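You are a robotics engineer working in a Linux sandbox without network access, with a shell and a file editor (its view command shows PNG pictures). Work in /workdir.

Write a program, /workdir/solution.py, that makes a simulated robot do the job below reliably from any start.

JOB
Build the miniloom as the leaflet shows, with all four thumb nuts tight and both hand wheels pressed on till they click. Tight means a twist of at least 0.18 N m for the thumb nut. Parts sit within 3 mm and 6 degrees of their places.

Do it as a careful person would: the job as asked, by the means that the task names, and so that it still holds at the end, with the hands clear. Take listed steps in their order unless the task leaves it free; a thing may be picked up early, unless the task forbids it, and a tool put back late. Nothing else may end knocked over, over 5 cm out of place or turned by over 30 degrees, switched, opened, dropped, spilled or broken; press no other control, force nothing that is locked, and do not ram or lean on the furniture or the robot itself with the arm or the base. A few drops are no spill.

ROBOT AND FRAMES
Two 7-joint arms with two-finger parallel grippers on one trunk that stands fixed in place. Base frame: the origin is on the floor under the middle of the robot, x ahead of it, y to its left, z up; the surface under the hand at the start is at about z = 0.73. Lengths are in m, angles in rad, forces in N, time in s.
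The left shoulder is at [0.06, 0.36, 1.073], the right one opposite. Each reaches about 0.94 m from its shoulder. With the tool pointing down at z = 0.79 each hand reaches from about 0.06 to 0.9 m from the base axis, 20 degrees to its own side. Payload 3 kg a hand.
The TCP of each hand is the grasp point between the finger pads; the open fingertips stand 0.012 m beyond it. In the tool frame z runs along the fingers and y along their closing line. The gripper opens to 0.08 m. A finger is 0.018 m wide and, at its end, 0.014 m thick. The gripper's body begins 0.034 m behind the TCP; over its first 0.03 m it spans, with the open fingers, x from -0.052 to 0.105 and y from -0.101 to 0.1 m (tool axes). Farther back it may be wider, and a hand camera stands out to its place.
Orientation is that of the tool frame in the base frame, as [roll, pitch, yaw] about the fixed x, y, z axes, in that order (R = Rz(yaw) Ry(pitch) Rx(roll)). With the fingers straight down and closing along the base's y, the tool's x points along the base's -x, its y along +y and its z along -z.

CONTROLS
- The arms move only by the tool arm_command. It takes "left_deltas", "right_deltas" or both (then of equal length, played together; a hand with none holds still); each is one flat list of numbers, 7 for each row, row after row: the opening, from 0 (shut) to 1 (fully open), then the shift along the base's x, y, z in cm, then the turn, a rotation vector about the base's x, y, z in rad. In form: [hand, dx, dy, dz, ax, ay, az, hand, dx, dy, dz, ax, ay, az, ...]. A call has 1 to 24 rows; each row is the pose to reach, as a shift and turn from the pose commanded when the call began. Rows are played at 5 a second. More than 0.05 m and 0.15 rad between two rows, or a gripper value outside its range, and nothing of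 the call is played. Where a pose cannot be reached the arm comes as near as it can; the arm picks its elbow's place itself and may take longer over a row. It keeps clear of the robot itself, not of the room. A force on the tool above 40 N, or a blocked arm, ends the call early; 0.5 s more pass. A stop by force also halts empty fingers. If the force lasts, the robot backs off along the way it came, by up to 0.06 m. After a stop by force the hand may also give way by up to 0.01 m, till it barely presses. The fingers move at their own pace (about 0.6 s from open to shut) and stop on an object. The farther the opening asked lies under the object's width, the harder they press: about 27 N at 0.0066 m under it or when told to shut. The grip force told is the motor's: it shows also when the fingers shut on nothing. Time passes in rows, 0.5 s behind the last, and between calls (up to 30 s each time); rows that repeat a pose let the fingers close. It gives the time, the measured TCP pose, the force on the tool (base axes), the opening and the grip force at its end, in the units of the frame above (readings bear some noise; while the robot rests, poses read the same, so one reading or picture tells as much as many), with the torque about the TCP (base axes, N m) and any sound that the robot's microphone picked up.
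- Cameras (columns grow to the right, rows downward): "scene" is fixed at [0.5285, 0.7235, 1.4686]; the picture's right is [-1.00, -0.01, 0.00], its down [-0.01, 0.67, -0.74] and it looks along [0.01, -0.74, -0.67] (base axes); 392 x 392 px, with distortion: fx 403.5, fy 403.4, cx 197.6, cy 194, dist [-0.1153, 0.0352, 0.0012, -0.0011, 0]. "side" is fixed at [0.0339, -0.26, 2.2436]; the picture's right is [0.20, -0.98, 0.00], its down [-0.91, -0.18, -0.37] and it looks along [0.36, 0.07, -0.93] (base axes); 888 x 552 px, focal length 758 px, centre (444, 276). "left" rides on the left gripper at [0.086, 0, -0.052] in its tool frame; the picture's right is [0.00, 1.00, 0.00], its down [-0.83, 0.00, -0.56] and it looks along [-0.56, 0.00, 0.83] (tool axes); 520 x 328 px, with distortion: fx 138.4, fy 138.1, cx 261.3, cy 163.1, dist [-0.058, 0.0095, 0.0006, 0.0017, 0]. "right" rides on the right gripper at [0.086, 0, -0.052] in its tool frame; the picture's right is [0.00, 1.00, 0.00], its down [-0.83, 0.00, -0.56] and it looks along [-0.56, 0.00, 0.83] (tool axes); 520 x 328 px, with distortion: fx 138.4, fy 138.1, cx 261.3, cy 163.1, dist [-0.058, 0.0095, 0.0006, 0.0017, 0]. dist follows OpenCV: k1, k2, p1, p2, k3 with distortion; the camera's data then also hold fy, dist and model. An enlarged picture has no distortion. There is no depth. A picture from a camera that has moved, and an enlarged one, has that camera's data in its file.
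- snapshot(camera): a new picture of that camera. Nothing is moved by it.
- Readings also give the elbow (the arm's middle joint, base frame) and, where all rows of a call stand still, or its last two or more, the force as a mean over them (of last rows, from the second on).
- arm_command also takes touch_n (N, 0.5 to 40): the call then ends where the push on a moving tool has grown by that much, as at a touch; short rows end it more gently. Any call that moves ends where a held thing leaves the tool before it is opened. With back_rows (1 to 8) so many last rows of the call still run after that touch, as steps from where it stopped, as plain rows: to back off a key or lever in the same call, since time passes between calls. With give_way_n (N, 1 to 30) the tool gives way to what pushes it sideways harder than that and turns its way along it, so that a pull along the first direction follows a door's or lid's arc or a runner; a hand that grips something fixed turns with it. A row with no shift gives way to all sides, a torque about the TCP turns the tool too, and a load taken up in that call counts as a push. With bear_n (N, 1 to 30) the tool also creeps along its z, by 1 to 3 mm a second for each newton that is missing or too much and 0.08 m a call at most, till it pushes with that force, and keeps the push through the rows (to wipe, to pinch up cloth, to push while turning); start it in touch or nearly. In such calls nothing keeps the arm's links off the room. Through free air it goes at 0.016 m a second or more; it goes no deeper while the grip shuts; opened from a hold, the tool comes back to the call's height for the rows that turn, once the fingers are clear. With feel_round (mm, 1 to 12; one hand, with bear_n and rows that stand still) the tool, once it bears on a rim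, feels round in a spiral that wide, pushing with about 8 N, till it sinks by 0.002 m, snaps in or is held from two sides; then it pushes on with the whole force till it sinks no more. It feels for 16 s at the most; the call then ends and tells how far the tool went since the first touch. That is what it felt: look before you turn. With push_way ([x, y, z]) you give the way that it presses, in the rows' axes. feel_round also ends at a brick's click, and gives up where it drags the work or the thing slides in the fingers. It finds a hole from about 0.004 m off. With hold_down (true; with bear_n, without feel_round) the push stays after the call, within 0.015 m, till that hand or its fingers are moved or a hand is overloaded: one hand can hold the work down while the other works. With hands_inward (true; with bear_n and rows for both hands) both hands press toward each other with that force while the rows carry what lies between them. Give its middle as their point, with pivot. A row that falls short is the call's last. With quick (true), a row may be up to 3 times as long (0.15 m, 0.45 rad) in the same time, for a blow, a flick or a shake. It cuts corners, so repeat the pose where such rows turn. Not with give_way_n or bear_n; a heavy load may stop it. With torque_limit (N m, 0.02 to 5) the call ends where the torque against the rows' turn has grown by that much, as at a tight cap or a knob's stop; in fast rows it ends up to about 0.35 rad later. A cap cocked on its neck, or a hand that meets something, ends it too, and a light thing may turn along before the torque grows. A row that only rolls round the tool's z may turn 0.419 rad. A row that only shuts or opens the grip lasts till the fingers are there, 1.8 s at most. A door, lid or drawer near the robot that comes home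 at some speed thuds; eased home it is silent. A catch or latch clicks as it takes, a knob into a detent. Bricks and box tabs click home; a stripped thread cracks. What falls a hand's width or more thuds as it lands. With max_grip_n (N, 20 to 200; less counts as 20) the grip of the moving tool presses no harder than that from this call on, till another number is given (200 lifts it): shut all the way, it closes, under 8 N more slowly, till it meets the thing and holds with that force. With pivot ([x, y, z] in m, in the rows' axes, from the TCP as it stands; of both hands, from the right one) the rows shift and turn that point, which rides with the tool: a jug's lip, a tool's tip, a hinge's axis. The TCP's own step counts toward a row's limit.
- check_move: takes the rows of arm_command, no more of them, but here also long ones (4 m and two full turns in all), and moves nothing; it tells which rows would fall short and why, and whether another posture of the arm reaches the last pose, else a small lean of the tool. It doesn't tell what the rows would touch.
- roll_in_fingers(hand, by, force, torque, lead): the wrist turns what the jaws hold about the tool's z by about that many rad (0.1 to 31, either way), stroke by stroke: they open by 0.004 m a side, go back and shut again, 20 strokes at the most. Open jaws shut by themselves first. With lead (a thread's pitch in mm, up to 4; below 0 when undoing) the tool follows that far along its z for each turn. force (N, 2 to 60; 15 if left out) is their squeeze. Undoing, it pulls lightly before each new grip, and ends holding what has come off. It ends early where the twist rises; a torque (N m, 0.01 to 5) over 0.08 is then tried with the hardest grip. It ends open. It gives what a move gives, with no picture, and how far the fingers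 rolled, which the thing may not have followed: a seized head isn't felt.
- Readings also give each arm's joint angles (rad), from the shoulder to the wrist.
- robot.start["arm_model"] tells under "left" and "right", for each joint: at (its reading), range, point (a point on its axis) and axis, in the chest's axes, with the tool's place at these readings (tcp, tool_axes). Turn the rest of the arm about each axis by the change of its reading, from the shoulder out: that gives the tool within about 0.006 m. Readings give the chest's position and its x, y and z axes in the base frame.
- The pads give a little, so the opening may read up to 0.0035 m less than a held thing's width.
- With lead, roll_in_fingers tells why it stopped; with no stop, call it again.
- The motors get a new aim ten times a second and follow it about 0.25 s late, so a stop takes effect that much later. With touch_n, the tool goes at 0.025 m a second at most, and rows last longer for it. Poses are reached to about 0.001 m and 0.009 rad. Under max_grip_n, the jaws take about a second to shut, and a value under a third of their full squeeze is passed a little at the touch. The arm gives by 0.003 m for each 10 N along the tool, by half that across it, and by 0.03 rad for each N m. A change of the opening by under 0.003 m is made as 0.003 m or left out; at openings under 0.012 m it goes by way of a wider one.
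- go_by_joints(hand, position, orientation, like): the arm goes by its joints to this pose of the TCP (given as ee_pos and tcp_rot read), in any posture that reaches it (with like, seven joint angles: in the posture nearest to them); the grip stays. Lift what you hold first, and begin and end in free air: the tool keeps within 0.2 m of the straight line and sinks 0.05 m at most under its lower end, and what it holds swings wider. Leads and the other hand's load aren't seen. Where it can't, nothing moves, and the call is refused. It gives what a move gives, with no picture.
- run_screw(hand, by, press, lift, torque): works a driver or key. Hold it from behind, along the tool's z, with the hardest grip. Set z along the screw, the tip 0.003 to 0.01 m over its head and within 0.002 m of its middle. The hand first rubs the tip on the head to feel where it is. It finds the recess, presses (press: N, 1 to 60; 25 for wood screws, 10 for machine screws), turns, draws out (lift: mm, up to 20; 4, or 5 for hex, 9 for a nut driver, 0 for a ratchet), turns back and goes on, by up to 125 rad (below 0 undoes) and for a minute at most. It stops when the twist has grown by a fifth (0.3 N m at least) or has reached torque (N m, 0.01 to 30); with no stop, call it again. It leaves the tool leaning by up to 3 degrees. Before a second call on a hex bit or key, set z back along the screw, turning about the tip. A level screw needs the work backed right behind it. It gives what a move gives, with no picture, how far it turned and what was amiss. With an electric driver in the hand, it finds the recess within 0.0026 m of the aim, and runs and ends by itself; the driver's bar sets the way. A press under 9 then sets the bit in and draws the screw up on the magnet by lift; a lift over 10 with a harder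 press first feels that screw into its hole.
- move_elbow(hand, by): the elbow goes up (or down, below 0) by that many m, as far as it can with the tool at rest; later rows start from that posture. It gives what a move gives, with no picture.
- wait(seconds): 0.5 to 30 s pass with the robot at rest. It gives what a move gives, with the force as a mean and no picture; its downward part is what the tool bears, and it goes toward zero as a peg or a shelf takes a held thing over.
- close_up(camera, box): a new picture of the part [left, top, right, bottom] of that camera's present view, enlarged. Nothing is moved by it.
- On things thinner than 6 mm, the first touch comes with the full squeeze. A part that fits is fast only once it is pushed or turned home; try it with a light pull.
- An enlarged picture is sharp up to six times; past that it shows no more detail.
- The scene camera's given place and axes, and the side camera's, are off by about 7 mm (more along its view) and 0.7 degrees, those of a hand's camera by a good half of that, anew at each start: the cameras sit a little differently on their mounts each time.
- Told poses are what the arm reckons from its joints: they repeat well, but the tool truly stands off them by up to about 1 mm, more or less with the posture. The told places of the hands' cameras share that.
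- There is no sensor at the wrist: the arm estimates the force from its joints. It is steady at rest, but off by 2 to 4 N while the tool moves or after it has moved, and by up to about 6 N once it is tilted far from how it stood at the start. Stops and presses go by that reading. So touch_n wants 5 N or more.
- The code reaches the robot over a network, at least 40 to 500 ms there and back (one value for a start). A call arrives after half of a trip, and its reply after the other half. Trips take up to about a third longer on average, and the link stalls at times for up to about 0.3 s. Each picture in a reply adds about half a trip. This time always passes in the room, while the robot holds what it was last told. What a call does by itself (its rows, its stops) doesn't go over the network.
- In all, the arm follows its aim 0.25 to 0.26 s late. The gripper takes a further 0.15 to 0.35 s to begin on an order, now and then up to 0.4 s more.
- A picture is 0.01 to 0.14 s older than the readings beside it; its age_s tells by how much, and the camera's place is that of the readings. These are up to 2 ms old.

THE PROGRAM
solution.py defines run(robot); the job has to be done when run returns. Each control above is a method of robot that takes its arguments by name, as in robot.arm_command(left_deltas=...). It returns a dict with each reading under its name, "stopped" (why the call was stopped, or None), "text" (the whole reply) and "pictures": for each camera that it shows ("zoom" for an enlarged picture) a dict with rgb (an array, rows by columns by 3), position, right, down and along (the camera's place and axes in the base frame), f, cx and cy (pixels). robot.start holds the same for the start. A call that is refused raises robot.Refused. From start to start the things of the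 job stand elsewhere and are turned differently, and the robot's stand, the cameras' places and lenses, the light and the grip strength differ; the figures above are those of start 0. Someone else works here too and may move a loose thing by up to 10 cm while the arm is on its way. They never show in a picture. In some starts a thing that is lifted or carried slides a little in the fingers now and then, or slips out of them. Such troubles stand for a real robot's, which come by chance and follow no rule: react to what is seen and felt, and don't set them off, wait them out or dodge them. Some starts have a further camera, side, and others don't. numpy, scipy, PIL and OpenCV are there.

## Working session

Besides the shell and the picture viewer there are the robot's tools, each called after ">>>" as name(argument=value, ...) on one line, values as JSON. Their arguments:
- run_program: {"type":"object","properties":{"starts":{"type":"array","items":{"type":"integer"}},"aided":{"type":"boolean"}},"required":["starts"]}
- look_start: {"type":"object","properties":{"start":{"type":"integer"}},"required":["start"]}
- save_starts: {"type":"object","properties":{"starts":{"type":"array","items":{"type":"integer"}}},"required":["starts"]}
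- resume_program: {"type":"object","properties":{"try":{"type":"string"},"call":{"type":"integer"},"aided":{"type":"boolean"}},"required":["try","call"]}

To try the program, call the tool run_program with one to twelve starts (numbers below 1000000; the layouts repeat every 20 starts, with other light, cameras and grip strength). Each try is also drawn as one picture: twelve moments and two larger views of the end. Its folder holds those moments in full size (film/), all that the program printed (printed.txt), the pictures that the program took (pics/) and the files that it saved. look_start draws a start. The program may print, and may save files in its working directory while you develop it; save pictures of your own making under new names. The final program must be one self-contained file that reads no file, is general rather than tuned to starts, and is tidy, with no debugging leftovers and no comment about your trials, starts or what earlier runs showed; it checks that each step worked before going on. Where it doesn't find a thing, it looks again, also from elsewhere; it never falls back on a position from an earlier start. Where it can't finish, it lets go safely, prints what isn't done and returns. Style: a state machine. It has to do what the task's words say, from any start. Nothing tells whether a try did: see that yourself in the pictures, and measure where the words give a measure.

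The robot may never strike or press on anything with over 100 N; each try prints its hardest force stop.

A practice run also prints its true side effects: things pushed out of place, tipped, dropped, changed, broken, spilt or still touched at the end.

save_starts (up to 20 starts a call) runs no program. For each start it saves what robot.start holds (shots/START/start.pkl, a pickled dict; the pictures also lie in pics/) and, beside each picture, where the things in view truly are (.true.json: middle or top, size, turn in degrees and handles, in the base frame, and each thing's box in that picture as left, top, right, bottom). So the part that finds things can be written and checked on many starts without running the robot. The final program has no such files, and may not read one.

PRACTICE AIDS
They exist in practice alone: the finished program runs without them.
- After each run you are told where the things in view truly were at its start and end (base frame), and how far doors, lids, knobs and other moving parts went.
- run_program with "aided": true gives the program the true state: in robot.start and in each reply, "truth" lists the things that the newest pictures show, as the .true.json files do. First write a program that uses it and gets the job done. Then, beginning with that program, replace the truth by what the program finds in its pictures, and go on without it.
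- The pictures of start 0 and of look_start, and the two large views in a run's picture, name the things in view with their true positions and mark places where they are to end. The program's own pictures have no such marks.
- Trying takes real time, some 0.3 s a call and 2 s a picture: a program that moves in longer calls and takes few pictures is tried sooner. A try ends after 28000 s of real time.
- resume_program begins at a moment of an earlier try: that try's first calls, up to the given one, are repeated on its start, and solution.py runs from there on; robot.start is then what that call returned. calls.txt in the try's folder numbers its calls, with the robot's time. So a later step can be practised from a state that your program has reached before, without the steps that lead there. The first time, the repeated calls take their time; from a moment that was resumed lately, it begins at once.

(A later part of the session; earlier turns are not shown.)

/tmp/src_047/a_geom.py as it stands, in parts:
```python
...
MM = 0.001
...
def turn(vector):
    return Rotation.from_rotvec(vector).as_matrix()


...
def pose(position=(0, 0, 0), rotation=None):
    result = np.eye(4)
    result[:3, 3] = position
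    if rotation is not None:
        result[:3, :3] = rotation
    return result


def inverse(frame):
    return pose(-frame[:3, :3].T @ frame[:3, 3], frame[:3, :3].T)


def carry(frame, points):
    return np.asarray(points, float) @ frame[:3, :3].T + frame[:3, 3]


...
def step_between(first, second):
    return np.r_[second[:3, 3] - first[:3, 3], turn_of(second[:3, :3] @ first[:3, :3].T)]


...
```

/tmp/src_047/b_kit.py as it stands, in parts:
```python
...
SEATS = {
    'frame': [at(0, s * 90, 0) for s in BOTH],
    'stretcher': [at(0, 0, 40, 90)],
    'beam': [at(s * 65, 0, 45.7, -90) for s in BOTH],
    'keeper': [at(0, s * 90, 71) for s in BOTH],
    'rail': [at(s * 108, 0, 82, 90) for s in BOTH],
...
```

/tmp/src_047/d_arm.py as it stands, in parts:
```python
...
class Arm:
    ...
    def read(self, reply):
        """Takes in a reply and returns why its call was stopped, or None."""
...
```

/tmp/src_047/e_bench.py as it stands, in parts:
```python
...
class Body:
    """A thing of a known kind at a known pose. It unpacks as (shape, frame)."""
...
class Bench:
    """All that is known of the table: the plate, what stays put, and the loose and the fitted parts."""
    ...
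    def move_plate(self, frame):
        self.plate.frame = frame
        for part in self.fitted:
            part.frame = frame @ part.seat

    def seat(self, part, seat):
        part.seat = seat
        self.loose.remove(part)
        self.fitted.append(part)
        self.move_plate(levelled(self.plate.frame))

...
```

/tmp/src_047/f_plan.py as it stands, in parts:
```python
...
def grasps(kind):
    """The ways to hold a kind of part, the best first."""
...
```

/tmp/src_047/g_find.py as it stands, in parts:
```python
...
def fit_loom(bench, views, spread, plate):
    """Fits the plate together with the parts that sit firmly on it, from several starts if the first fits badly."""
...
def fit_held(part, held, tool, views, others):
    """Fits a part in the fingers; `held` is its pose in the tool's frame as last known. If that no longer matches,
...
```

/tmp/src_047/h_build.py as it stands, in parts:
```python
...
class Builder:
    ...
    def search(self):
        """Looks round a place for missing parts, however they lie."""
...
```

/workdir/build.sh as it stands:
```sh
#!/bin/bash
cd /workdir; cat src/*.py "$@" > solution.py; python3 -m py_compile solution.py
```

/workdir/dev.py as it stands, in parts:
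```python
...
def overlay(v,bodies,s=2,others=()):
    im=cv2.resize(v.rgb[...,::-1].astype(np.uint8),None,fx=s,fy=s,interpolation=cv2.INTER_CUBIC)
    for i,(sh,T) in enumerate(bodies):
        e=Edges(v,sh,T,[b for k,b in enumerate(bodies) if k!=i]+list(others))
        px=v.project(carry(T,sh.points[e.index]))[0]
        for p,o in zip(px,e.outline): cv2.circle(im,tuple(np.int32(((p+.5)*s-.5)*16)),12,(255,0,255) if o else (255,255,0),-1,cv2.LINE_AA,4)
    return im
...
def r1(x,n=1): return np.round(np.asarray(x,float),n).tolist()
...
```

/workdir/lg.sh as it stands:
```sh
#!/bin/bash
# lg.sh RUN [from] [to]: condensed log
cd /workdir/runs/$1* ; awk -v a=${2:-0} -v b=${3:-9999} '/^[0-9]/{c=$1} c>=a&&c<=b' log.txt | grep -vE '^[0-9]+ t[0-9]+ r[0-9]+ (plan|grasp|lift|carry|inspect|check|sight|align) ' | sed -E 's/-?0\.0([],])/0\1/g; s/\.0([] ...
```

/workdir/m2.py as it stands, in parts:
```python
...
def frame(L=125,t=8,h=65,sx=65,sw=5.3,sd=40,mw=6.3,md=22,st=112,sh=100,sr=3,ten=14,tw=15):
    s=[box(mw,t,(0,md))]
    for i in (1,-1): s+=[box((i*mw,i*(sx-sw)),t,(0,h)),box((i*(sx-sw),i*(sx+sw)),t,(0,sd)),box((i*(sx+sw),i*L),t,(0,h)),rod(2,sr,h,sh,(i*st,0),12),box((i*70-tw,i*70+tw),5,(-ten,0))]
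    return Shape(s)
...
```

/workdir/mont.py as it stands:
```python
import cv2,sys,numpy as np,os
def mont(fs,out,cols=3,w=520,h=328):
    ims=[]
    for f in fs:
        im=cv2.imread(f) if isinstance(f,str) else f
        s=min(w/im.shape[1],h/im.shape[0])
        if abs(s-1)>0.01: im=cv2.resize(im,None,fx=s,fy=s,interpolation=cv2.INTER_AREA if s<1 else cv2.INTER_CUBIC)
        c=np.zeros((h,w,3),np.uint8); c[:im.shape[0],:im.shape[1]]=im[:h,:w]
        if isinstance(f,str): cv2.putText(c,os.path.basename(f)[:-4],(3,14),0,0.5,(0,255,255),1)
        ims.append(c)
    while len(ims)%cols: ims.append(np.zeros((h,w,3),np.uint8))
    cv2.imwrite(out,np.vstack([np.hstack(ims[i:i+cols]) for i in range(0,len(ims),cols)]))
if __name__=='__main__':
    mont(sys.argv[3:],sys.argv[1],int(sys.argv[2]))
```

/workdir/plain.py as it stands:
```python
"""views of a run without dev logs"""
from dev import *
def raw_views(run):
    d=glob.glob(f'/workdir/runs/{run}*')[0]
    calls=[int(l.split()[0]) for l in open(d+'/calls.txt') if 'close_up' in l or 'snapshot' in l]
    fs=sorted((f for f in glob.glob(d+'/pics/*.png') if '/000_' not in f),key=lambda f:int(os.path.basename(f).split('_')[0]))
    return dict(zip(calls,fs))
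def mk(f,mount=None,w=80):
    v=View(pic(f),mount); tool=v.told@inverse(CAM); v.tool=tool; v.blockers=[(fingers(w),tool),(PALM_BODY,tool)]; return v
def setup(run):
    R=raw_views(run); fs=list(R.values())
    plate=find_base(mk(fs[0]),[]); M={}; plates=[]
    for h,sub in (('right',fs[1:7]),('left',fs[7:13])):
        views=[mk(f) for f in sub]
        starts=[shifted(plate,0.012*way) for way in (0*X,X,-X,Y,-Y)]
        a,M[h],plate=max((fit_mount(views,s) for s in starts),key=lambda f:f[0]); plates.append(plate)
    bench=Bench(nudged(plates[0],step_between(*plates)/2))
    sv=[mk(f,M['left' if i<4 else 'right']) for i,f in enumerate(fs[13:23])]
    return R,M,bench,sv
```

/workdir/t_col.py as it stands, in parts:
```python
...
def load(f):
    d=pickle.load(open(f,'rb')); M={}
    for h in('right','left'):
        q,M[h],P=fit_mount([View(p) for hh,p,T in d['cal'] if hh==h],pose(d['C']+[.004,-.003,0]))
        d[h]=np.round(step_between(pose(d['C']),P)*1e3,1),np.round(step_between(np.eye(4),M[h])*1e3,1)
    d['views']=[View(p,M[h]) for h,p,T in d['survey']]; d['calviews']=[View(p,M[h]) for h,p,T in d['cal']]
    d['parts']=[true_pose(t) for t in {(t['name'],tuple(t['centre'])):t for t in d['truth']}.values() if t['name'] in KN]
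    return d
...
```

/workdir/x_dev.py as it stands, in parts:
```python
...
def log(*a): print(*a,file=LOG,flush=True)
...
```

```bash
cd /workdir
cat src/f_plan.py
```

```text
# ---------------------------------------------------------------- choosing the next move

# For the long parts (mm): width, level of the fingertips, places along the part for the fingers, and
# where along the tool's x the part's middle is best held, so that the camera looks down on its end.
LONG_GRIPS = {
    'frame': (16, 44, (20, 34, 48, 82), 20),
    'stretcher': (12, -17, (0, 20, 40, 55, 70, 85), -20),
    'beam': (26, -10, (10, 25, 40, 50, 60, 70), -10),
    'keeper': (16, -3.3, (15, 30, 45, 60, 75, 90, 105, 118), -30),
    'rail': (24, -4, (12, 28, 44, 60, 74, 86, 98), -12),
    'heddle': (8, -16, (5, 25, 45, 65), -25),
}
# Ways to pinch a part that has fallen over: closing direction, width, depth of the fingertips, and places (mm).
PINCHES = {
    'frame': [(Z, 66, 6.5, [(s * x, 0, 33) for s in BOTH for x in (20, 43)])],
    'stretcher': [(way, width, 4.5, [(s * x, 0, z) for s in BOTH for x in (30, 50, 70)])
                  for way, width, z in ((Z, 30, -15), (Y, 12, -8))],
    'keeper': [(Z, 10, 6, [(s * x, 0, 0) for s in BOTH for x in (30, 55, 80, 115)])],
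    'rail': [(Z, 12, 6, [(s * x, 0, 0) for s in BOTH for x in (30, 52, 74)])],
    'nut': [(turn(Z * np.radians(yaw)) @ X, 26, 2.5, [(0, 0, 2)]) for yaw in range(0, 180, 15)],
    'wheel': [(Z, 42, 4, [(0, 0, 0)])],
    'block': [(way, width, 6, [(0, 0, z) for z in (8, 16)]) for way, width in ((X, 36), (Y, 16))],
    'heddle': [(Z, 18, 2.7, [(s * 94, 0, -9) for s in BOTH])],
}
MEETING = np.array([0.45, 0, 1.08])
FINGER_ROOM, PALM_ROOM, AMPLE_ROOM = 1 * MM, 4 * MM, 6 * MM
EASY, FEASIBLE = 5.0, 99.0


class Grasp:
    """A way to hold a part: `tool` is the tool's pose in the part's frame. In a rough grasp the part may roll."""

    def __init__(self, rotation, tips, width, cost, up=Z, rough=False):
        self.tool = pose((np.array(tips) + 9 * abs(rotation[:, 0] @ up) * up) * MM, rotation) @ at(0, 0, -12)
        self.width, self.cost, self.rough = width, cost, rough


def tool_turned(yaw, pitch):
    return turn(Z * np.radians(yaw)) @ turn(Y * np.radians(pitch)) @ DOWN


@functools.lru_cache(maxsize=None)
def grasps(kind):
    """The ways to hold a kind of part, the best first."""
    found = []
    if kind in LONG_GRIPS:
        width, level, places, best = LONG_GRIPS[kind]
        for place, side, yaw, pitch in itertools.product(places, BOTH, (0, 180), (0, 12, -12, 25, -25, 40, -40)):
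            middle = side * place * (1 if yaw == 0 else -1)
            cost = abs(middle - best) / 50 + max(place - 55, 0) / 30 + abs(pitch) / 20
            found.append(Grasp(tool_turned(yaw, pitch), (side * place, 0, level), width, cost))
    elif kind == 'nut':
        for yaw, pitch in itertools.product(range(0, 360, 15), (0, 15, -15, 30, -30)):
            found.append(Grasp(tool_turned(yaw, pitch), (0, 0, -3.5), 26, abs(pitch) / 20))
    elif kind == 'block':
        for yaw, level, pitch in itertools.product(range(0, 360, 90), (26, 38), (0, 15, -15, 30, -30, 45, -45)):
            cost = abs(pitch) / 20 + (yaw % 180) / 180 + (level - 26) / 15
            found.append(Grasp(tool_turned(yaw, pitch), (0, 0, level), 36 if yaw % 180 else 16, cost))
    else:
        for roll, lean, yaw in itertools.product(range(-30, 31, 10), (30, 37, 44, 52, 60), (180, 0)):
            rotation = turn(X * np.radians(roll)) @ turn(Y * np.radians(lean)) @ tool_turned(yaw, 0)
            found.append(Grasp(rotation, (0, 0, 0), 42, abs(roll) / 30 + (lean - 30) / 30 + (yaw == 0) * 2))
            found[-1].tool[:3, 3] = np.array([9, 0, 3.5]) * MM
    return clear_of_hand(kind, found)


@functools.lru_cache(maxsize=None)
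def pinches(kind):
    """The ways to take a part from the side or from below, in order to hand it over."""
    found = []
    for closing, width, depth, places in PINCHES.get(kind, ()):
        for place, side, lean, sense in itertools.product(places, range(4), (0, 18, -18, 36, -36), BOTH):
            up = turn(closing * side * np.pi / 2) @ (Y if closing[2] else Z)
            along = turn(closing * np.radians(lean)) @ -up
            rotation = np.c_[np.cross(sense * closing, along), sense * closing, along]
            found.append(Grasp(rotation, place - depth * up, width, EASY + abs(lean) / 20 + abs(place[0]) / 50, up))
    return clear_of_hand(kind, found)


def headings(kind, frame):
    """Level frames with their x along a part as it lies; level jaws can close along their y."""
    axes = frame[:3, {'nut': [2], 'block': [2, 0, 1]}.get(kind, [0])].T
    any_way = kind in ('nut', 'wheel') and abs(axes[0, 2]) > 0.99
    yaws = np.radians(range(0, 180, 20)) if any_way else np.arctan2(axes[:, 1], axes[:, 0])
    return [pose(frame[:3, 3], turn(Z * yaw)) for yaw in yaws]


def rough_grasps(kind, frame, heading):
    """The ways to take a part with level jaws, however it lies."""
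    found, floor = [], (TABLE_Z - frame[2, 3]) / MM + 1
    x, y, z = carry(inverse(heading) @ frame, SHAPES[kind].skin).T / MM
    for place in np.linspace(x.min() + 6, x.max() - 6, 17) if kind in LONG_GRIPS else [x.mean()]:
        across, up = y[np.abs(x - place) < 9], z[np.abs(x - place) < 9]
        contact = min(up[np.abs(across - side) < 0.5].max() for side in (across.min(), across.max()))
        for doubt, level in enumerate(np.unique(np.maximum([contact - 8, contact - 4, up.max() - 9], floor))):
            held = across[up > level]
            if not len(held) or not np.ptp(across) - 4 < np.ptp(held) < 70:
                continue
            for yaw, pitch in itertools.product((0, 180), range(-48, 49, 12)):
                cost = 3 + doubt + abs(place - x.mean()) / 40 + abs(pitch) / 30
                tips = place, (held.min() + held.max()) / 2, level
                found.append(Grasp(tool_turned(yaw, pitch), tips, round(np.ptp(held)), cost, rough=True))
                found[-1].tool = inverse(frame) @ heading @ found[-1].tool
    return clear_of_hand(kind, found)


def clear_of_hand(kind, found):
    def clear(grasp):
        points = carry(inverse(grasp.tool), SHAPES[kind].skin)
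        return PALM.distance(points).min() > 3 * MM and fingers(grasp.width + 5).distance(points).min() > 0

    return sorted(filter(clear, found), key=lambda grasp: grasp.cost)


@functools.lru_cache(maxsize=None)
def can_share(first, second):
    """Whether two hands can hold a part at once with these grasps, and each can draw back."""
    for back, (own, other) in itertools.product((0, 15, 35, 60), ((first, second), (second, first))):
        points = carry(at(0, 0, back) @ inverse(own.tool) @ other.tool, np.vstack([PALM.skin, fingers(other.width).skin]))
        if PALM.distance(points).min() < PALM_ROOM or fingers(own.width + 12).distance(points).min() < 2 * MM:
            return False
    return True


def meeting(holds):
    """The part's pose in the air at which the hands best reach it with their grasps, or None."""
    left, right = holds['left'].tool, holds['right'].tool
    across = Rotation.align_vectors([Y], [unit(carry(left, -FLANGE * Z) - carry(right, -FLANGE * Z))])[0].as_matrix()
    rated = []
    for spin in np.radians(range(0, 360, 15)):
        frame = pose(MEETING, turn(Y * spin) @ across) @ pose(-(left[:3, 3] + right[:3, 3]) / 2)
        tools = {hand: frame @ grasp.tool for hand, grasp in holds.items()}
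        margin = min(reach_margin(hand, tool @ at(0, 0, back)) for hand, tool in tools.items() for back in (0, -130))
        if margin > 0.01 and all(tool[2, 2] < 0.2 and tool[0, 2] > -0.4 for tool in tools.values()):
            rated.append((min(margin, 0.06) - 0.01 * sum(tool[2, 2] for tool in tools.values()), frame))
    return max(rated, key=lambda pair: pair[0], default=(0, None))[1]


def likenesses(kind):
    """The turns of a part that leave it as good as before."""
    if kind == 'wheel':
        return [pose(rotation=turn(X * np.radians(roll))) for roll in range(-30, 31, 10)]
    return [at(0, 0, 0, yaw) for yaw in range(0, 360, {'beam': 360, 'nut': 45}.get(kind, 180))]


def on_peg(kind, frame):
    return kind == 'wheel' and abs(frame[1, 0]) > 0.9 and frame[2, 3] > TABLE_Z + 0.026


def way_out(kind, frame):
    """The direction in which a part leaves its seat or rest."""
    return frame[:3, 0] if on_peg(kind, frame) else Z


def way_in(tool):
    """The most nearly upward direction in which the fingers slide along what is between them."""
    return unit(Z - tool[2, 1] * tool[:3, 1])


class Site:
    """A place where a part lies or may go, among other bodies. It rates the grasps there."""

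    def __init__(self, kind, frame, bodies, part=None, seat=None):
        self.kind, self.frame, self.bodies, self.part, self.seat = kind, frame, bodies, part, seat
        self.known = {}

    def crowd(self):
        skins = [body.skin for body in self.bodies]
        points, owners = np.vstack(skins), np.repeat(np.arange(len(skins)), [len(skin) for skin in skins])
        near = length(points - self.frame[:3, 3]) < 0.25 + 0.6 * (points[:, 2] - TABLE_Z)
        near &= points[:, 2] > self.frame[2, 3] - 0.04
        return points[near], owners[near]

    def gaps(self, grasp):
        """For each body: how much room to spare it leaves the hand on its way in."""
        if grasp not in self.known:
            points, owners = self.crowd
            tool, gaps = self.frame @ grasp.tool, np.full(len(self.bodies), AMPLE_ROOM)
            out = 0.02 * way_out(self.kind, self.frame)
            for shift in (0 * out, out, out + 0.025 * way_in(tool)):
                x, y, z = local = tool[:3, :3].T @ (points - tool[:3, 3] - shift).T
                close = (np.abs(y) < 0.113) & (x > -0.073) & (x < 0.12) & (z < 0.02)
                for shape, room, chosen in ((PALM, PALM_ROOM, close & (z < -0.023)),
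                                            (fingers(grasp.width + 5), FINGER_ROOM, close & (np.abs(x) < 0.017))):
                    if chosen.any():
                        np.minimum.at(gaps, owners[chosen], shape.distance(local[:, chosen].T) - room)
                if gaps.min() < 0:
                    break
            self.known[grasp] = gaps
        return self.known[grasp]

    def strain(self, hand, grasp):
        """What the grasp costs here apart from the neighbours; infinite where it can't be made."""
        tool = self.frame @ grasp.tool
        margin = reach_margin(hand, tool)
        tilted = self.seat is not None and (abs(tool[2, 1]) > 0.05 or self.kind == 'nut' and abs(tool[2, 0]) > 0.05)
        bracing = self.seat is not None and self.kind == 'wheel' and hand == 'left'
        if margin < 0 or tilted or bracing or carry(tool, PALM.corners)[:, 2].min() < TABLE_Z + 2 * PALM_ROOM \
                or carry(tool, fingers(grasp.width + 5).corners)[:, 2].min() < TABLE_Z + 0.5 * MM:
            return np.inf
        bent = np.clip(1 - wrist_margin(hand, tool) / 0.1, 0, 1.5)
        return max(1 - margin / 0.03, bent) + 0.5 * length(tool[:3, 3] - SHOULDERS[hand])

    def cost(self, hand, grasp):
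        strain = self.strain(hand, grasp)
        gap = self.gaps(grasp).min() if strain < np.inf else -1
        return strain + 1 - gap / AMPLE_ROOM if gap >= 0 else np.inf

    def takes(self, holds, limit):
        return any(grasp.cost + self.cost(hand, grasp) < limit for grasp in holds if grasp.cost < limit for hand in SIDES)

    def usable(self, limit):
        return self.takes(grasps(self.kind) + pinches(self.kind), limit)

    def has(self, part):
        """Whether the part is all but here already."""
        return part.upright and length(part.centre - self.frame[:3, 3]) < 0.01

    def opening(self, grasp):
        return (grasp.width + 5) * MM + max(self.gaps(grasp).min(), 0)


class Transfer:
    """One pick and place. With a `sequel`, the place is in the air, where the other hand takes over."""

    def __init__(self, hand, grasp, source, target, cost, sequel=None):
        self.hand, self.grasp, self.source, self.target, self.cost = hand, grasp, source, target, cost
        self.part, self.kind, self.sequel = source.part, source.kind, sequel


class Planner:
    """Chooses the next transfer: a part to its seat, or something that must be moved first."""

    def __init__(self, bench):
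        self.bench, self.barred = bench, []

    def bar(self, hand, tool):
        """Notes a tool pose that has not worked out."""
        self.barred.append((hand, tool))

    def is_barred(self, hand, tool):
        return any(hand == other and length(step_between(bad, tool) / ([0.008] * 3 + [0.1] * 3)) < 1
                   for other, bad in self.barred)

    def source(self, part, bodies=None):
        return Site(part.kind, part.frame, self.bench.bodies(part) if bodies is None else bodies, part)

    def sources(self, part, frame=None):
        """The part where it lies, or at that pose. A wheel that lies flat may be taken as if turned any way round."""
        frame, others = part.frame if frame is None else frame, self.bench.bodies(part)
        rolls = range(0, 360, 20) if part.kind == 'wheel' and not Body('wheel', frame).upright else (0,)
        return [Site(part.kind, frame @ pose(rotation=turn(X * np.radians(roll))), others, part) for roll in rolls]

    def seats(self, kind, seats=None):
        bench = self.bench
        bodies = bench.when_due(kind) + [part for part in bench.loose if part.kind != kind == bench.next_kind()]
        return [Site(kind, bench.plate.frame @ seat @ twist, bodies, seat=seat @ twist)
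                for seat in seats or bench.free_seats(kind) for twist in likenesses(kind)]

    def cheapest(self, sites, hand, grasp):
        rated = [(site.cost(hand, grasp), site) for site in sites if not self.is_barred(hand, site.frame @ grasp.tool)]
        return min(rated, key=lambda pair: pair[0], default=(np.inf, None))

    def best(self, sources, targets, limit, holds=None):
        """The cheapest transfer by one hand, under the limit, from any of the sources to any of the targets."""
        chosen = None
        for grasp, hand in itertools.product(holds or grasps(sources[0].kind), SIDES):
            cost, ends = grasp.cost, []
            for sites in (sources, targets):
                extra, site = self.cheapest(sites if cost < limit else (), hand, grasp)
                cost, ends = cost + extra, ends + [site]
            if cost < limit:
                chosen, limit = Transfer(hand, grasp, *ends, cost), cost
        return chosen

    def by_both_hands(self, sources, targets):
        """A transfer in which one hand takes the part as it lies and the other puts it in its place."""
        def options(sites, holds):
            rated = [(*self.cheapest(sites, hand, grasp), hand, grasp) for grasp in holds for hand in SIDES]
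            return [(cost + grasp.cost, site, hand, grasp) for cost, site, hand, grasp in rated if cost < np.inf]

        kind = sources[0].kind
        picks = options(sources, grasps(kind) + pinches(kind))
        pairs = sorted(itertools.product(picks, options(targets, grasps(kind)) if picks else ()),
                       key=lambda pair: pair[0][0] + pair[1][0])
        for (cost, source, giver, first), (more, target, taker, second) in pairs:
            frame = meeting({giver: first, taker: second}) if giver != taker and can_share(first, second) else None
            if frame is not None and not self.is_barred(giver, frame @ first.tool):
                air = Site(kind, frame, [], source.part)
                return Transfer(giver, first, source, air, cost + more, Transfer(taker, second, air, target, more))
        return None

    def refuges(self, job, held):
        """Places to put down the part that the job has in hand, the likeliest first."""
        frames = [[job.source.frame]] if job.source.bodies and job.kind != 'nut' else []
        frames += [[frame @ twist for twist in likenesses(kind)] for kind, frame in self.bench.rests
                   if kind == job.kind and not overlaps(Body(kind, frame), self.bench.bodies(job.part))]
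        frames += self.spots(job.part) if job.kind != 'heddle' else []
        actual = copy.copy(job.grasp)
        actual.tool = pose(inverse(held)[:3, 3] * X + job.grasp.tool[:3, 3] * (Y + Z), held[:3, :3].T)
        for grasp, alike in itertools.product((actual, job.grasp), frames[:60]):
            sites = [Site(job.kind, frame, self.bench.bodies(job.part)) for frame in alike]
            cost, site = self.cheapest(sites, job.hand, grasp)
            if cost < np.inf and (job.kind == 'wheel' or wrist_margin(job.hand, site.frame @ grasp.tool) > 0.05):
                yield site

    def spots(self, part):
        """Free places for a part, the likeliest first; each is a list of poses that differ only in their turn."""
        bench = self.bench
        rest = next(frame for kind, frame in bench.rests if kind == 'heddle')
        if part.kind == 'heddle' and length((part.frame - rest)[1:3, 3]) < 5 * MM:
            along = part.frame[:3, 0] * np.sign(part.frame[0, 0]) * (1, 1, 0)
            slides = [rest[0, 3] + offset - part.centre[0] for offset in (0.035, -0.035, 0.08, -0.08)]
            return [[shifted(part.frame, along * slide)] for slide in slides if abs(slide) > 0.02]
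        return [] if part.kind in ('frame', 'wheel', 'heddle') else self.free_ground(part, np.eye(4))

    def free_ground(self, part, lie):
        """Spots for a part that is turned by `lie`; either way round, it covers the same ground."""
        bench, corners = self.bench, carry(lie, part.shape.corners)
        lie = shifted(lie, -(corners.min(0) + corners.max(0)) / 2)
        relief, rated, skin = Relief(bench.bodies(part)), [], carry(lie, part.shape.skin)
        grid = np.dstack(np.meshgrid(*map(np.arange, bench.low, bench.high - (0.2, 0), (0.01, 0.01)))).reshape(-1, 2)
        for floor, yaw in itertools.product((TABLE_Z, bench.plate.centre[2]), (0, 90)):
            points = grid[:, None] + carry(at(0, 0, 0, yaw), skin[::len(skin) // 120 + 1])[:, :2]
            room = np.minimum(relief.room(floor)[relief.cells(points)].min(1), 0.06)
            edge = np.minimum(points - bench.low, bench.high - points).min((1, 2))
            cost = length(grid - part.centre[:2]) + length(grid - bench.plate.centre[:2]) \
                - 10 * room - 5 * np.minimum(edge, 0.05) + 20 * (floor - TABLE_Z)
            rated += [(cost[i], np.r_[grid[i], floor - skin[:, 2].min()], yaw)
                      for i in np.flatnonzero((room > 0.014) & (edge > 0.015))]
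        chosen = []
        for _, place, yaw in sorted(rated, key=lambda spot: spot[0]):
            if all(length(place - other) > 0.045 or yaw != turned for other, turned in chosen):
                chosen.append((place, yaw))
        return [[pose(place) @ at(0, 0, 0, yaw + half) @ lie for half in (0, 180)] for place, yaw in chosen]

    def ways_out(self, part):
        """Transfers that take a part anyhow and lay it down in the open, as flat as it can."""
        source, kind = self.source(part), part.kind
        for heading in headings(kind, part.frame):
            holds = [grasp for grasp in rough_grasps(kind, part.frame, heading) if source.takes([grasp], FEASIBLE)]
            lies = [pose(rotation=turn(Y * tilt)) @ inverse(heading) @ part.frame for tilt in np.arange(-1, 1, 0.02)]
            lie = min(lies, key=lambda tilted: ((part.shape.skin.mean(0) - part.shape.corners) @ tilted[2, :3]).max())
            for frames in self.free_ground(part, lie)[:80] if holds else ():
                sites = [Site(kind, frame, source.bodies) for frame in frames]
                plain = rough_grasps(kind, frames[0], headings(kind, frames[0])[0])[:6]
                transfer = sites[0].takes(plain, FEASIBLE) and self.best([source], sites, FEASIBLE, holds)
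                if transfer:
                    yield transfer

    def fish_out(self, part):
        """One of those transfers; if it can be, to a spot from which the part can go on to its seat."""
        seats, first = self.seats(part.kind), None
        for transfer in itertools.islice(self.ways_out(part), 60):
            sources, first = self.sources(part, laid_flat(part.kind, transfer.target.frame)), first or transfer
            if self.best(sources, seats, FEASIBLE) or self.by_both_hands(sources, seats):
                return transfer
        return first

    def set_aside(self, part, limit, suits=lambda body: True):
        """A transfer to a free place that suits, from which the part can later go to its seat.
        Failing that, one to a place from which the other hand can take it there."""
        source, kind = self.source(part), part.kind
        if not source.usable(limit):
            return None
        present, seats = self.bench.bodies(part), self.seats(kind)
        later = self.bench.when_due(kind) + [other for other in self.bench.loose if other is not part
                                             and list(SEATS).index(other.kind) >= list(SEATS).index(kind)]
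        good, relays = [], []
        for frames in self.spots(part):
            sites = [Site(kind, frame, present) for frame in frames]
            final = [site for site in sites if not self.bench.over_plate(site.frame[:3, 3])
                     and suits(Body(kind, site.frame)) and self.best([Site(kind, site.frame, later)], seats, EASY - 1)]
            transfer = self.best([source], final, limit)
            if transfer:
                return transfer
            good, relays = good + final, relays + [sites]
            if len(good) > 8 and not part.upright:
                return self.by_both_hands([source], good)
        for sites in relays if good else ():
            transfer = self.best([source], sites, limit)
            if transfer and self.best([transfer.target], good[:12], EASY - 1):
                return transfer
        return None

    def make_room(self, sources, targets, limit, depth=1):
        """A transfer that takes a neighbour out of the way of a grasp at one of the sources."""
        def holds(site):
            rough = [] if site.part.upright else rough_grasps(site.kind, site.frame, headings(site.kind, site.frame)[0])
            return [(site, grasp, hand) for grasp in grasps(site.kind) + pinches(site.kind) + rough for hand in SIDES]

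        groups = {}
        for source, grasp, hand in itertools.chain(*map(holds, sources)):
            cost = grasp.cost + source.strain(hand, grasp)
            if cost < limit - 1 and not self.is_barred(hand, source.frame @ grasp.tool):
                blockers = tuple(body for body, gap in zip(source.bodies, source.gaps(grasp)) if gap < 0)
                if blockers and all(body in self.bench.loose for body in blockers) and (
                        not targets or any(cost + target.cost(hand, grasp) < limit - 1 for target in targets)):
                    groups.setdefault((source, blockers), []).append(grasp)
        ordered = sorted(groups, key=lambda key: len(key[1]))[:5]
        for source, blockers in ordered:
            def suits(body):
                site = Site(source.kind, source.frame, [body])
                return any(site.gaps(grasp)[0] >= AMPLE_ROOM / 2 for grasp in groups[source, blockers])

            for blocker in blockers:
                transfer = self.set_aside(blocker, limit, suits)
                if transfer:
                    return transfer
        for blocker in dict.fromkeys(body for _, blockers in ordered for body in blockers) if depth else ():
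            transfer = self.make_room([self.source(blocker)], (), limit, depth - 1)
            if transfer:
                return transfer
        return None

    def shut_in(self):
        """The loose parts that lie on the plate, or that the growing loom would put out of the hands' reach."""
        bench = self.bench
        return [part for part in bench.loose if part.kind not in ('frame', 'wheel', 'heddle', bench.next_kind())
                and (bench.over_plate(part.centre) or not self.source(part, bench.when_due(part.kind)).usable(EASY - 1))]

    def opening_move(self, sources, shut_in):
        """The frame and seat that leave the most of those parts in reach for the moment."""
        choices = []
        for source, seat in itertools.product(sources, self.bench.free_seats('frame')):
            transfer = self.best([source], self.seats('frame', [seat]), FEASIBLE)
            if transfer:
                after = [Body('frame', transfer.target.frame)]
                freed = sum(self.source(part, self.bench.bodies(part, source.part) + after).usable(EASY)
                            for part in shut_in)
                choices.append((transfer.cost - 10 * freed, transfer))
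        return min(choices, key=lambda choice: choice[0], default=(0, None))[1]

    def proposals(self, kind):
        """Transfers, or None where there is no such transfer, the most wanted first. Fallen parts go first."""
        due, seats = [part for part in self.bench.loose if part.kind == kind], self.seats(kind)
        for part in due:
            if not part.upright or self.bench.over_plate(part.centre):
                yield self.best(self.sources(part), [seat for seat in seats if seat.has(part)] or seats, FEASIBLE)
                yield self.by_both_hands(self.sources(part), seats)
                yield self.fish_out(part)
        sources, shut_in = [source for part in due for source in self.sources(part)], self.shut_in()
        for part in shut_in:
            yield self.set_aside(part, FEASIBLE if self.bench.fitted or not part.upright else EASY)
            yield None if part.upright or self.source(part).usable(FEASIBLE) else self.fish_out(part)
        if kind == 'frame' and shut_in:
            yield self.opening_move(sources, shut_in)
        for limit in (EASY, FEASIBLE):
            yield self.best(sources, seats, limit)
            for part in due:
                yield self.set_aside(part, limit)
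            yield self.make_room(sources, seats, limit)
            yield self.by_both_hands(sources, seats) if limit == FEASIBLE else None
            yield self.make_room(sources, (), limit)
        yield from (self.fish_out(part) for part in due
                    if kind not in ('frame', 'heddle') and not on_peg(kind, part.frame))

    def next_transfer(self, kind):
        return next(filter(None, self.proposals(kind)), None)
```

```bash
cd /workdir; cat > /tmp/hs2.py <<'E'
import glob,re,os
for d in sorted(glob.glob('runs/0[3-4]*')):
    f=d+'/log.txt'
    if not os.path.exists(f): continue
    L=open(f).read().split('\n')
    idx=[i for i,l in enumerate(L) if '== ' in l and ' heddle ' in l and 'ASIDE' not in l]
    if not idx: continue
    seg=L[idx[-1]:]
    if not any('feel:' in l for l in seg): continue
    out=[]
    for l in seg:
        if l.startswith('      at'): out.append('at'+l.split('at')[1].replace(' ',''))
        elif 'feel:' in l: out.append('FEEL('+re.sub(r'\s+',' ',l.split('feel:')[1])[60:150]+')')
        elif re.search(r' (insert|release|retry) short',l): m=re.search(r' (insert|release|retry) short (\S+) err \[(.*?)\]',l); out.append(m.group(1)+' '+m.group(2)+('['+','.join(m.group(3).replace(' ','').split(',')[:2])+']' if m.group(1)!='insert' else ''))
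    print(d[5:],' '.join(out))
E
python3 /tmp/hs2.py | cut -c1-620; cat res.sh
```

```text
033_start111 insert 80.4 at[0.7,-2.5,26.8] FEEL(1, -0.022] | stopped in row 3 (right hand): it sank and bears again, or is held from two s) at[-0.2,-4.0,4.5] release 5.3[0.8,-2.4]
033_start115 insert 80.4 at[0.7,-2.0,19.1] insert 19.1 at[0.8,-2.6,18.2] FEEL(3, -0.0015] | head pan, tilt: [0.005, 0.922]) release 1.3[-0.6,-3.1]
034_start126 insert 80.4 at[0.7,-2.3,19.1] insert 19.1 at[0.6,-1.9,18.6] FEEL(7, -0.0116] | stopped in row 3 (right hand): it sank and bears again, or is held from two ) at[-0.6,-7.0,6.8] FEEL( -0.0057] | stopped in row 3 (right hand): it sank and bears again, or is held from two si) at[0.9,-2.8,1.1] release 1.1[0.9,-2.8]
034_start128 insert 80.9 insert 17.9 at[-0.0,-2.4,16.3] FEEL( -0.0136] | stopped in row 3 (right hand): it sank and bears again, or is held from two si) at[0.9,-2.9,0.2] release 0.2[0.9,-2.9]
034_start147 insert 80.7 insert 16.5 at[-0.4,-0.3,14.7] FEEL(, -0.0119] | stopped in row 3 (right hand): it sank and bears again, or is held from two s) at[-0.7,0.3,2.7] release 2.7[-0.7,0.3]
035_start123 insert 80.3 insert 17.1 at[-0.5,2.9,9.8] FEEL( -0.0054] | stopped in row 3 (right hand): it sank and bears again, or is held from two si) at[0.2,6.9,0.9] release 3.7[0.3,0.4]
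036_start163 insert 80.4 at[0.4,-2.8,18.3] insert 18.3 at[0.6,-2.7,18.0] FEEL(, -0.0149] | stopped in row 3 (right hand): it sank and bears again, or is held from two s) at[0.0,-3.2,1.5] release 1.8[-0.0,-0.4]
036_start183 insert 80.7 at[1.0,-2.4,19.4] insert 19.4 at[1.2,-2.7,18.9] FEEL(, -0.0103] | stopped in row 3 (right hand): it sank and bears again, or is held from two s) at[1.4,-5.9,7.2] FEEL(, -0.0055] | stopped in row 3 (right hand): it sank and bears again, or is held from two s) at[-0.1,-3.0,1.7] release 3.1[0.3,0.3]
043_start303 insert 80.3 insert 16.4 at[-0.7,-0.2,15.0] FEEL(, -0.0058] | stopped in row 3 (right hand): it sank and bears again, or is held from two s) at[0.1,-4.3,7.8] FEEL( -0.0056] | stopped in row 3 (right hand): it sank and bears again, or is held from two si) at[1.1,-2.8,2.3] release 2.9[0.2,0.1]
043_start332 insert 80.6 insert 16.3 at[0.3,-0.2,6.9] FEEL(1, -0.0014]) retry 5.6[-0.5,-1.5] insert 16.2 at[-0.3,-2.6,10.6] FEEL(, -0.0104] | stopped in row 3 (right hand): it sank and bears again, or is held from two s) at[0.2,-1.8,-1.1] release -0.1[0.2,0.3]
043_start394 insert 81.0 insert 17.2 at[0.7,-3.0,12.5] FEEL( -0.0064] | stopped in row 3 (right hand): it sank and bears again, or is held from two si) at[0.2,1.7,0.9] release 2.5[0.4,0.4]
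046_start504 insert 80.8 insert 18.7 at[0.8,3.2,15.7] FEEL( -0.0073] | stopped in row 3 (left hand): it sank and bears again, or is held from two sid) at[-0.8,4.8,6.7] FEEL( -0.0054] | stopped in row 3 (left hand): it sank and bears again, or is held from two sid) at[0.8,3.1,1.3] release 1.5[0.4,0.8]
046_start510 insert 80.6 at[0.4,-2.2,17.9] insert 17.9 at[0.7,-2.1,18.0] FEEL(, -0.017] | stopped in row 3 (right hand): it sank and bears again, or is held from two si) at[-0.0,-3.0,0.4] release 0.8[-0.0,0.0]
#!/bin/bash
# res.sh RUNDIR CALL [extra files]: build a solution that resumes from a saved state
cd /workdir; python3 -c "
import zlib,base64,sys
print('RESUME=(%d,%r)'%(int('$2'),base64.b64encode(zlib.compress(open('runs/$1/s%03d.pkl'%int('$2'),'rb').read())).decode()))" > /tmp/res.py; shift; shift; ./build.sh x_dev.py /tmp/res.py "$@"
```

```bash
cd /workdir; for r in 046_start510 036_start163 046_start500; do n=$(grep '== .* heddle' runs/$r/log.txt | tail -1 | cut -d' ' -f1); echo $r; W=190 ./lg.sh $r $n | grep -v loom | head -24; done
```

```text
046_start510
749 t1528 r2292 approach == right heddle mid -25 pitch 0 cost 0.6 from [29 -385 62] to [-1 5 132] 
   locate heddle [0.96 1 0.91] [1 -0.3 0 0 0 0.2]
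   held [0.94 0.77] 93 [0.7 0.2 -0.4 -0.1 4.5 -1.2]
   held [0.96 0.75] 80 [0.1 0 -0.3 -0.1 5.2 0.1]
763 t1566 r2315 insert short 80.6 err [0.1 -0.1 0 0.5 2.6 -0.1] F [0.6 1.9 0] w 7.2 q [0.5 0.2 0 2.1 0 0.8 -1]
   held [0.98 0.78] 79 [0 0.1 -0.3 0 3.3 -1.1]
   stop: stopped in row 3 (right hand): touch
      at [0.4 -2.2 17.9]
768 t1576 r2353 insert short 17.9 err [0.4 -2.2 0 -3.5 0.1 -3.4] F [0.3 -0.4 1] w 7.2 q [0.6 0.3 0 2.1 0 0.7 -1]
   stop: stopped in row 4 (right hand): touch
      at [0.7 -2.1 18]
   stop: stopped in row 3 (right hand): it sank and bears again or is held from two sides; the commanded pose is now t
   feel: the right tool went since the first touch: [-0.001 -0.0005 -0.017] | stopped in row 3 (right hand): it sank and bears again or is held from two sides; the commanded pose is now the 
      at [0 -3 0.4]
   held [0.99 0.83] 90 [0.2 0.2 -0.4 -0.1 4.7 -0.3]
772 t1584 r2381 release short 0.8 err [0 0 0 -4.2 -0.3 4.5] F [0.4 0 -0.1] w 7.2
774 t1589 r2385 centre 
   locate block [0.84 0.99 0.49] [0.5 0.5 0 0 0 31.1]
   locate block [0.62 0.83 0.34] [0.7 0.9 0 0 0 9.6]
   locate heddle [0.77 0.96 0.74] [0.8 -0.2 0 0 0 1.1]
781 t1602 r2399 unbend 
781 t1602 r2399 finish 
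036_start163
891 t1712 r2795 unbend 
891 t1712 r2795 approach == right heddle mid -25 pitch 0 cost 0.5 from [60 -403 65] to [0 3 132] 
   locate heddle [0.94 1 0.86] [1.4 -0.2 0 0 0 -2.2]
   held [0.89 0.71] 98 [-0.7 -0.3 -0.3 -0.1 1.7 1.4]
   held [0.94 0.73] 82 [-0.2 0 -0.1 -0.1 0.7 0.5]
906 t1738 r2817 insert short 80.4 err [-0.3 0.5 0 1.2 4.9 0.5] F [1.5 -0.8 1.3] w 7.5 q [0.9 0.1 0 2.3 0 0.8 -0.7]
   held [1 0.81] 82 [0.3 0 -0.1 0.1 0.5 -0.3]
   stop: stopped in row 3 (right hand): touch
      at [0.4 -2.8 18.3]
911 t1748 r2842 insert short 18.3 err [0.4 -2.8 0 1.5 3.6 -2] F [3 -3 0.4] w 7.5 q [0.9 0.2 -0.1 2.3 0 0.6 -0.7]
   stop: stopped in row 2 (right hand): touch
      at [0.6 -2.7 18]
   stop: stopped in row 3 (right hand): it sank and bears again or is held from two sides; the commanded pose is now t
   feel: the right tool went since the first touch: [-0.0007 0.0005 -0.0149] | stopped in row 3 (right hand): it sank and bears again or is held from two sides; the commanded pose is now the
      at [0 -3.2 1.5]
   held [0.99 0.83] 112 [0.5 -0.1 -0.4 0 -2.8 0.8]
915 t1756 r2876 release short 1.8 err [0 -0.4 0 -6.7 1.7 6.4] F [1.5 -2.3 1.9] w 7.5
917 t1760 r2881 centre 
   locate block [0.86 0.99 0.55] [0.1 0 0 0 0 -27.8]
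   locate block [0.6 0.85 0.22] [0 0.2 0 0 0 -5]
   locate heddle [0.73 0.94 0.66] [0.2 -0.2 0 0 0 -1.8]
919 t1760 r2882 unbend 
919 t1760 r2882 finish 
046_start500
932 t1904 r2578 approach == right heddle mid -25 pitch 0 cost 0.7 from [128 -421 63] to [5 7 132] 
   locate heddle [0.91 0.98 0.8] [0 -0.6 0 0 0 0.5]
   held [0.98 0.72] 84 [0.1 -0.2 0 0 1.1 -0.3]
   held [1 0.73] 85 [0.1 0.3 -0.1 0.1 1.1 0.2]
946 t1934 r2596 insert short 81.0 err [0.2 0.4 0 -3.3 -2.5 -0.7] F [0.8 2 -0.5] w 7.4 q [0.2 0.4 0.2 1.9 -0.1 0.9 -1.2]
   held [1 0.73] 84 [0.2 -0.2 -0.1 -0.1 1.1 1.1]
951 t1944 r2607 insert short 16.7 err [0.3 -0.2 0 4 1.4 -0.9] F [-0.9 0.6 0.7] w 7.4 q [0.2 0.5 0.1 1.9 -0.1 0.8 -1.2]
   stop: stopped in row 10 (right hand): touch
      at [0.1 0.1 2.7]
952 t1947 r2616 release short 2.7 err [0.1 0.1 0 0 -3.8 5.1] F [-0.7 0.9 3.5] w 7.4
954 t1951 r2620 centre 
   locate block [0.68 0.76 0.49] [0.2 0.3 0 0 0 24.9]
   locate block [0.68 0.91 0.26] [0.1 0.1 0 0 0 -3.5]
   locate heddle [0.73 0.94 0.85] [0.2 0.4 0 0 0 2.9]
956 t1951 r2621 unbend 
956 t1951 r2621 finish 
```

```bash
cd /workdir; cat dev.py | head -60; cat > /tmp/a.py <<'E'
from plain import *
import pickle
R,M,bench,sv=setup('047_start450')
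pickle.dump((M,bench.plate.frame),open('/tmp/s450.pkl','wb'))
print(np.round(bench.plate.frame,4))
E
time python3 /tmp/a.py
```

```text
import glob,json,os,sys
for _f in sorted(glob.glob('/workdir/src/*.py')): exec(compile(open(_f).read(),_f,'exec'))
from mont import mont
def pic(f):
    j=json.load(open(f[:-3]+'json')); j['rgb']=cv2.imread(f)[...,::-1].copy(); return j
def ray(v,px):
    d=np.r_[(np.array(px)-v.centre)/v.focal,1]; return v.camera[:3,:3]@d
def hit(v,px,axis,val):
    d=ray(v,px); return v.eye+d*(val-v.eye[axis])/d[axis]
def overlay(v,bodies,s=2,others=()):
    im=cv2.resize(v.rgb[...,::-1].astype(np.uint8),None,fx=s,fy=s,interpolation=cv2.INTER_CUBIC)
    for i,(sh,T) in enumerate(bodies):
        e=Edges(v,sh,T,[b for k,b in enumerate(bodies) if k!=i]+list(others))
        px=v.project(carry(T,sh.points[e.index]))[0]
        for p,o in zip(px,e.outline): cv2.circle(im,tuple(np.int32(((p+.5)*s-.5)*16)),12,(255,0,255) if o else (255,255,0),-1,cv2.LINE_AA,4)
    return im
def ortho(v,origin,u,w,ur,wr,ppm=4,grid=10):
    a=np.arange(ur[0]*ppm,ur[1]*ppm)/ppm; b=np.arange(wr[1]*ppm,wr[0]*ppm,-1)/ppm
    P=np.array(origin)+MM*(a[None,:,None]*np.array(u)+b[:,None,None]*np.array(w))
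    px,ok=v.project(P); im=(sample(v.rgb,px)*ok[...,None])[...,::-1].astype(np.uint8).copy(); o=im.copy()
    for i,x in enumerate(a):
        if x%grid==0: o[:,i]=255; cv2.putText(im,f'{x:.0f}',(i+1,10),0,0.33,(0,255,255),1) if x%(2*grid)==0 else 0
    for i,x in enumerate(b):
        if x%grid==0: o[i]=255; cv2.putText(im,f'{x:.0f}',(1,i-1),0,0.33,(0,255,255),1)
    return cv2.addWeighted(im,0.8,o,0.2,0)
import pickle
Grasp.rough=False
def state(run,call):
    class U(pickle.Unpickler):
        def persistent_load(s,p): return None if p[0]=='robot' else globals()[p[1]] if p[0]=='class' else SHAPES[p[1]] if p[0]=='shape' else np.zeros(p[1],np.float32)
    return U(open(glob.glob(f'/workdir/runs/{run}*/s{call:03d}.pkl')[0],'rb')).load()[0]
def r1(x,n=1): return np.round(np.asarray(x,float),n).tolist()
CAM=pose((.086,0,-.052),np.array([[0,1,0],[-.829,0,-.559],[-.559,0,.829]]).T)
def views_of(run,a,b,B,hands=None):
    d=glob.glob(f'/workdir/runs/{run}*')[0]; out=[]
    if os.path.exists(d+'/looks.pkl'):
        f=open(d+'/looks.pkl','rb'); L=[]
        while f.peek(1): L.append(pickle.load(f))
        J={f:json.load(open(f)) for f in glob.glob(d+'/pics/*.json') if 'true' not in f}
        for n,meta,mount,tool,width in L:
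            if a<n<=b:
                f=min(J,key=lambda f:length(np.subtract(J[f]['position'],meta['position']))+abs(J[f]['cx']-meta['cx'])+abs(J[f].get('age_s',0)-meta.get('age_s',0))+length(np.subtract(J[f]['right'],meta['right'])))
                v=View(pic(f[:-4]+'png'),mount,[(fingers(round(width*1e3)),tool),(PALM_BODY,tool)]); v.n=n; out.append(v)
        return out
    calls=[int(l.split()[0]) for l in open(d+'/calls.txt') if 'close_up' in l or 'snapshot' in l]
    for n,f in zip(calls,sorted(f for f in glob.glob(d+'/pics/*.png') if '/000_' not in f)):
        if a<n<=b:
            v=View(pic(f)); tool=v.told@inverse(CAM); h={'L':'left','R':'right'}[hands[len(out)]]
            v.remount(B.arms[h].mount); v.blockers=[(fingers(80),tool),(PALM_BODY,tool)]; v.n=n; out.append(v)
    return out
KN={'side frame':'frame','keeper strip':'keeper','cross rail':'rail','loom beam':'beam','heddle block':'block','stretcher':'stretcher','small heddle':'heddle','thumb nut':'nut','hand wheel':'wheel'}
def true_body(t):
    k=KN[t['name']]; yaw=t['yaw']+{'frame':90,'keeper':90,'beam':-90,'block':90,'wheel':180}.get(k,0)
    R=turn(Z*np.radians(yaw)); c=SHAPES[k].corners; mid=(c.min(0)+c.max(0))/2
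    b=Body(k,pose(np.array(t['centre'])-R@mid,R)); b.t=t; return b
def looks(run):
    f=open(glob.glob(f'/workdir/runs/{run}*')[0]+'/looks.pkl','rb'); L=[]
    while f.peek(1): L.append(pickle.load(f))
    return L
def truth_of(run,a,b):
[[ 1.000e+00  5.000e-04  0.000e+00  5.556e-01]
 [-5.000e-04  1.000e+00  0.000e+00 -3.500e-02]
 [-0.000e+00 -0.000e+00  1.000e+00  7.500e-01]
 [ 0.000e+00  0.000e+00  0.000e+00  1.000e+00]]
real	0m3.422s
user	0m3.656s
sys	0m0.131s
```

```bash
cd /workdir; cat > /tmp/a.py <<'E'
from plain import *
import pickle
R=raw_views('047_start450'); M,plate=pickle.load(open('/tmp/s450.pkl','rb'))
bench=Bench(pose((.5545,-.0275,.75),turn(Z*.05)))
for k in list(SEATS)[:-1]:
    for s in SEATS[k]:
        b=Body(k,np.eye(4)); bench.loose.append(b); bench.seat(b,s)
v=mk(R[732],M['right'],48); F=fit_loom(bench,[v],6,bench.plate.frame); bench.move_plate(F.frame); print('loom',F.quality,r1(F.frame[:3,3]*1e3),F.frame[1,0])
g=grasps('heddle')[0]; g=[x for x in grasps('heddle') if x.cost<.01][0]
part=Body('heddle',np.eye(4)); held0=held=inverse(g.tool); ims=[]
for c in (744,746,752,754,759,763):
    v=mk(R[c],M['right'],7); tool=pose(v.tool[:3,3],v.tool[:3,:3])
    part.frame=tool@held; F=fit_held(part,held,tool,[v],bench.fitted); held=F.frame
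    v.blockers.append((part.shape,tool@held)); L=fit_loom(bench,[v],3,bench.plate.frame); v.blockers.pop()
    P=inverse(L.frame)@tool@held
    print(c,r1([F.quality,F.weakest],2),'held',r1(step_between(held0,held)*1e3),'foot in loom',r1(carry(P,np.array([[81,0,-82],[-81,0,-82]])*MM)*1e3),'loom',r1(L.frame[:3,3]*1e3))
    ims.append(overlay(v,[(part.shape,tool@held)],3)[150:930,480:1080])
cv2.imwrite('/tmp/m1.png',np.hstack(ims[:3]))
E
python3 /tmp/a.py
```

```text
loom 0.8894409818151531 [554.9, -27.7, 749.9] 0.04265357976116984
744 [0.82, 0.61] held [5.5, -0.5, 1.8, 0.0, -68.8, 4.3] foot in loom [[0.5, -81.5, 142.5], [2.0, 80.0, 153.4]] loom [555.1, -28.0, 750.2]
746 [0.96, 0.73] held [4.0, -0.0, 10.6, -0.3, 40.2, -1.0] foot in loom [[-0.3, -85.9, 133.8], [-1.2, 75.5, 121.8]] loom [555.4, -28.0, 750.0]
752 [0.62, 0.6] held [3.7, 0.1, 10.5, -2.3, 147.6, -3.3] foot in loom [[-0.2, -91.1, 137.0], [0.1, 70.0, 122.2]] loom [555.7, -28.1, 749.9]
754 [0.73, 0.71] held [3.7, 0.1, 10.5, -2.3, 147.1, -3.3] foot in loom [[-0.5, -79.8, 133.4], [-0.1, 81.9, 137.2]] loom [555.2, -28.0, 749.6]
759 [0.76, 0.64] held [3.8, -0.0, 10.6, -2.5, 143.8, -3.7] foot in loom [[0.3, -77.8, 69.2], [-0.3, 83.6, 79.0]] loom [555.1, -28.1, 749.8]
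763 [0.69, 0.2] held [4.0, -0.0, 10.8, -2.5, 138.4, -4.5] foot in loom [[1.2, -78.4, 43.3], [-1.2, 80.7, 72.1]] loom [555.8, -28.0, 750.0]
```

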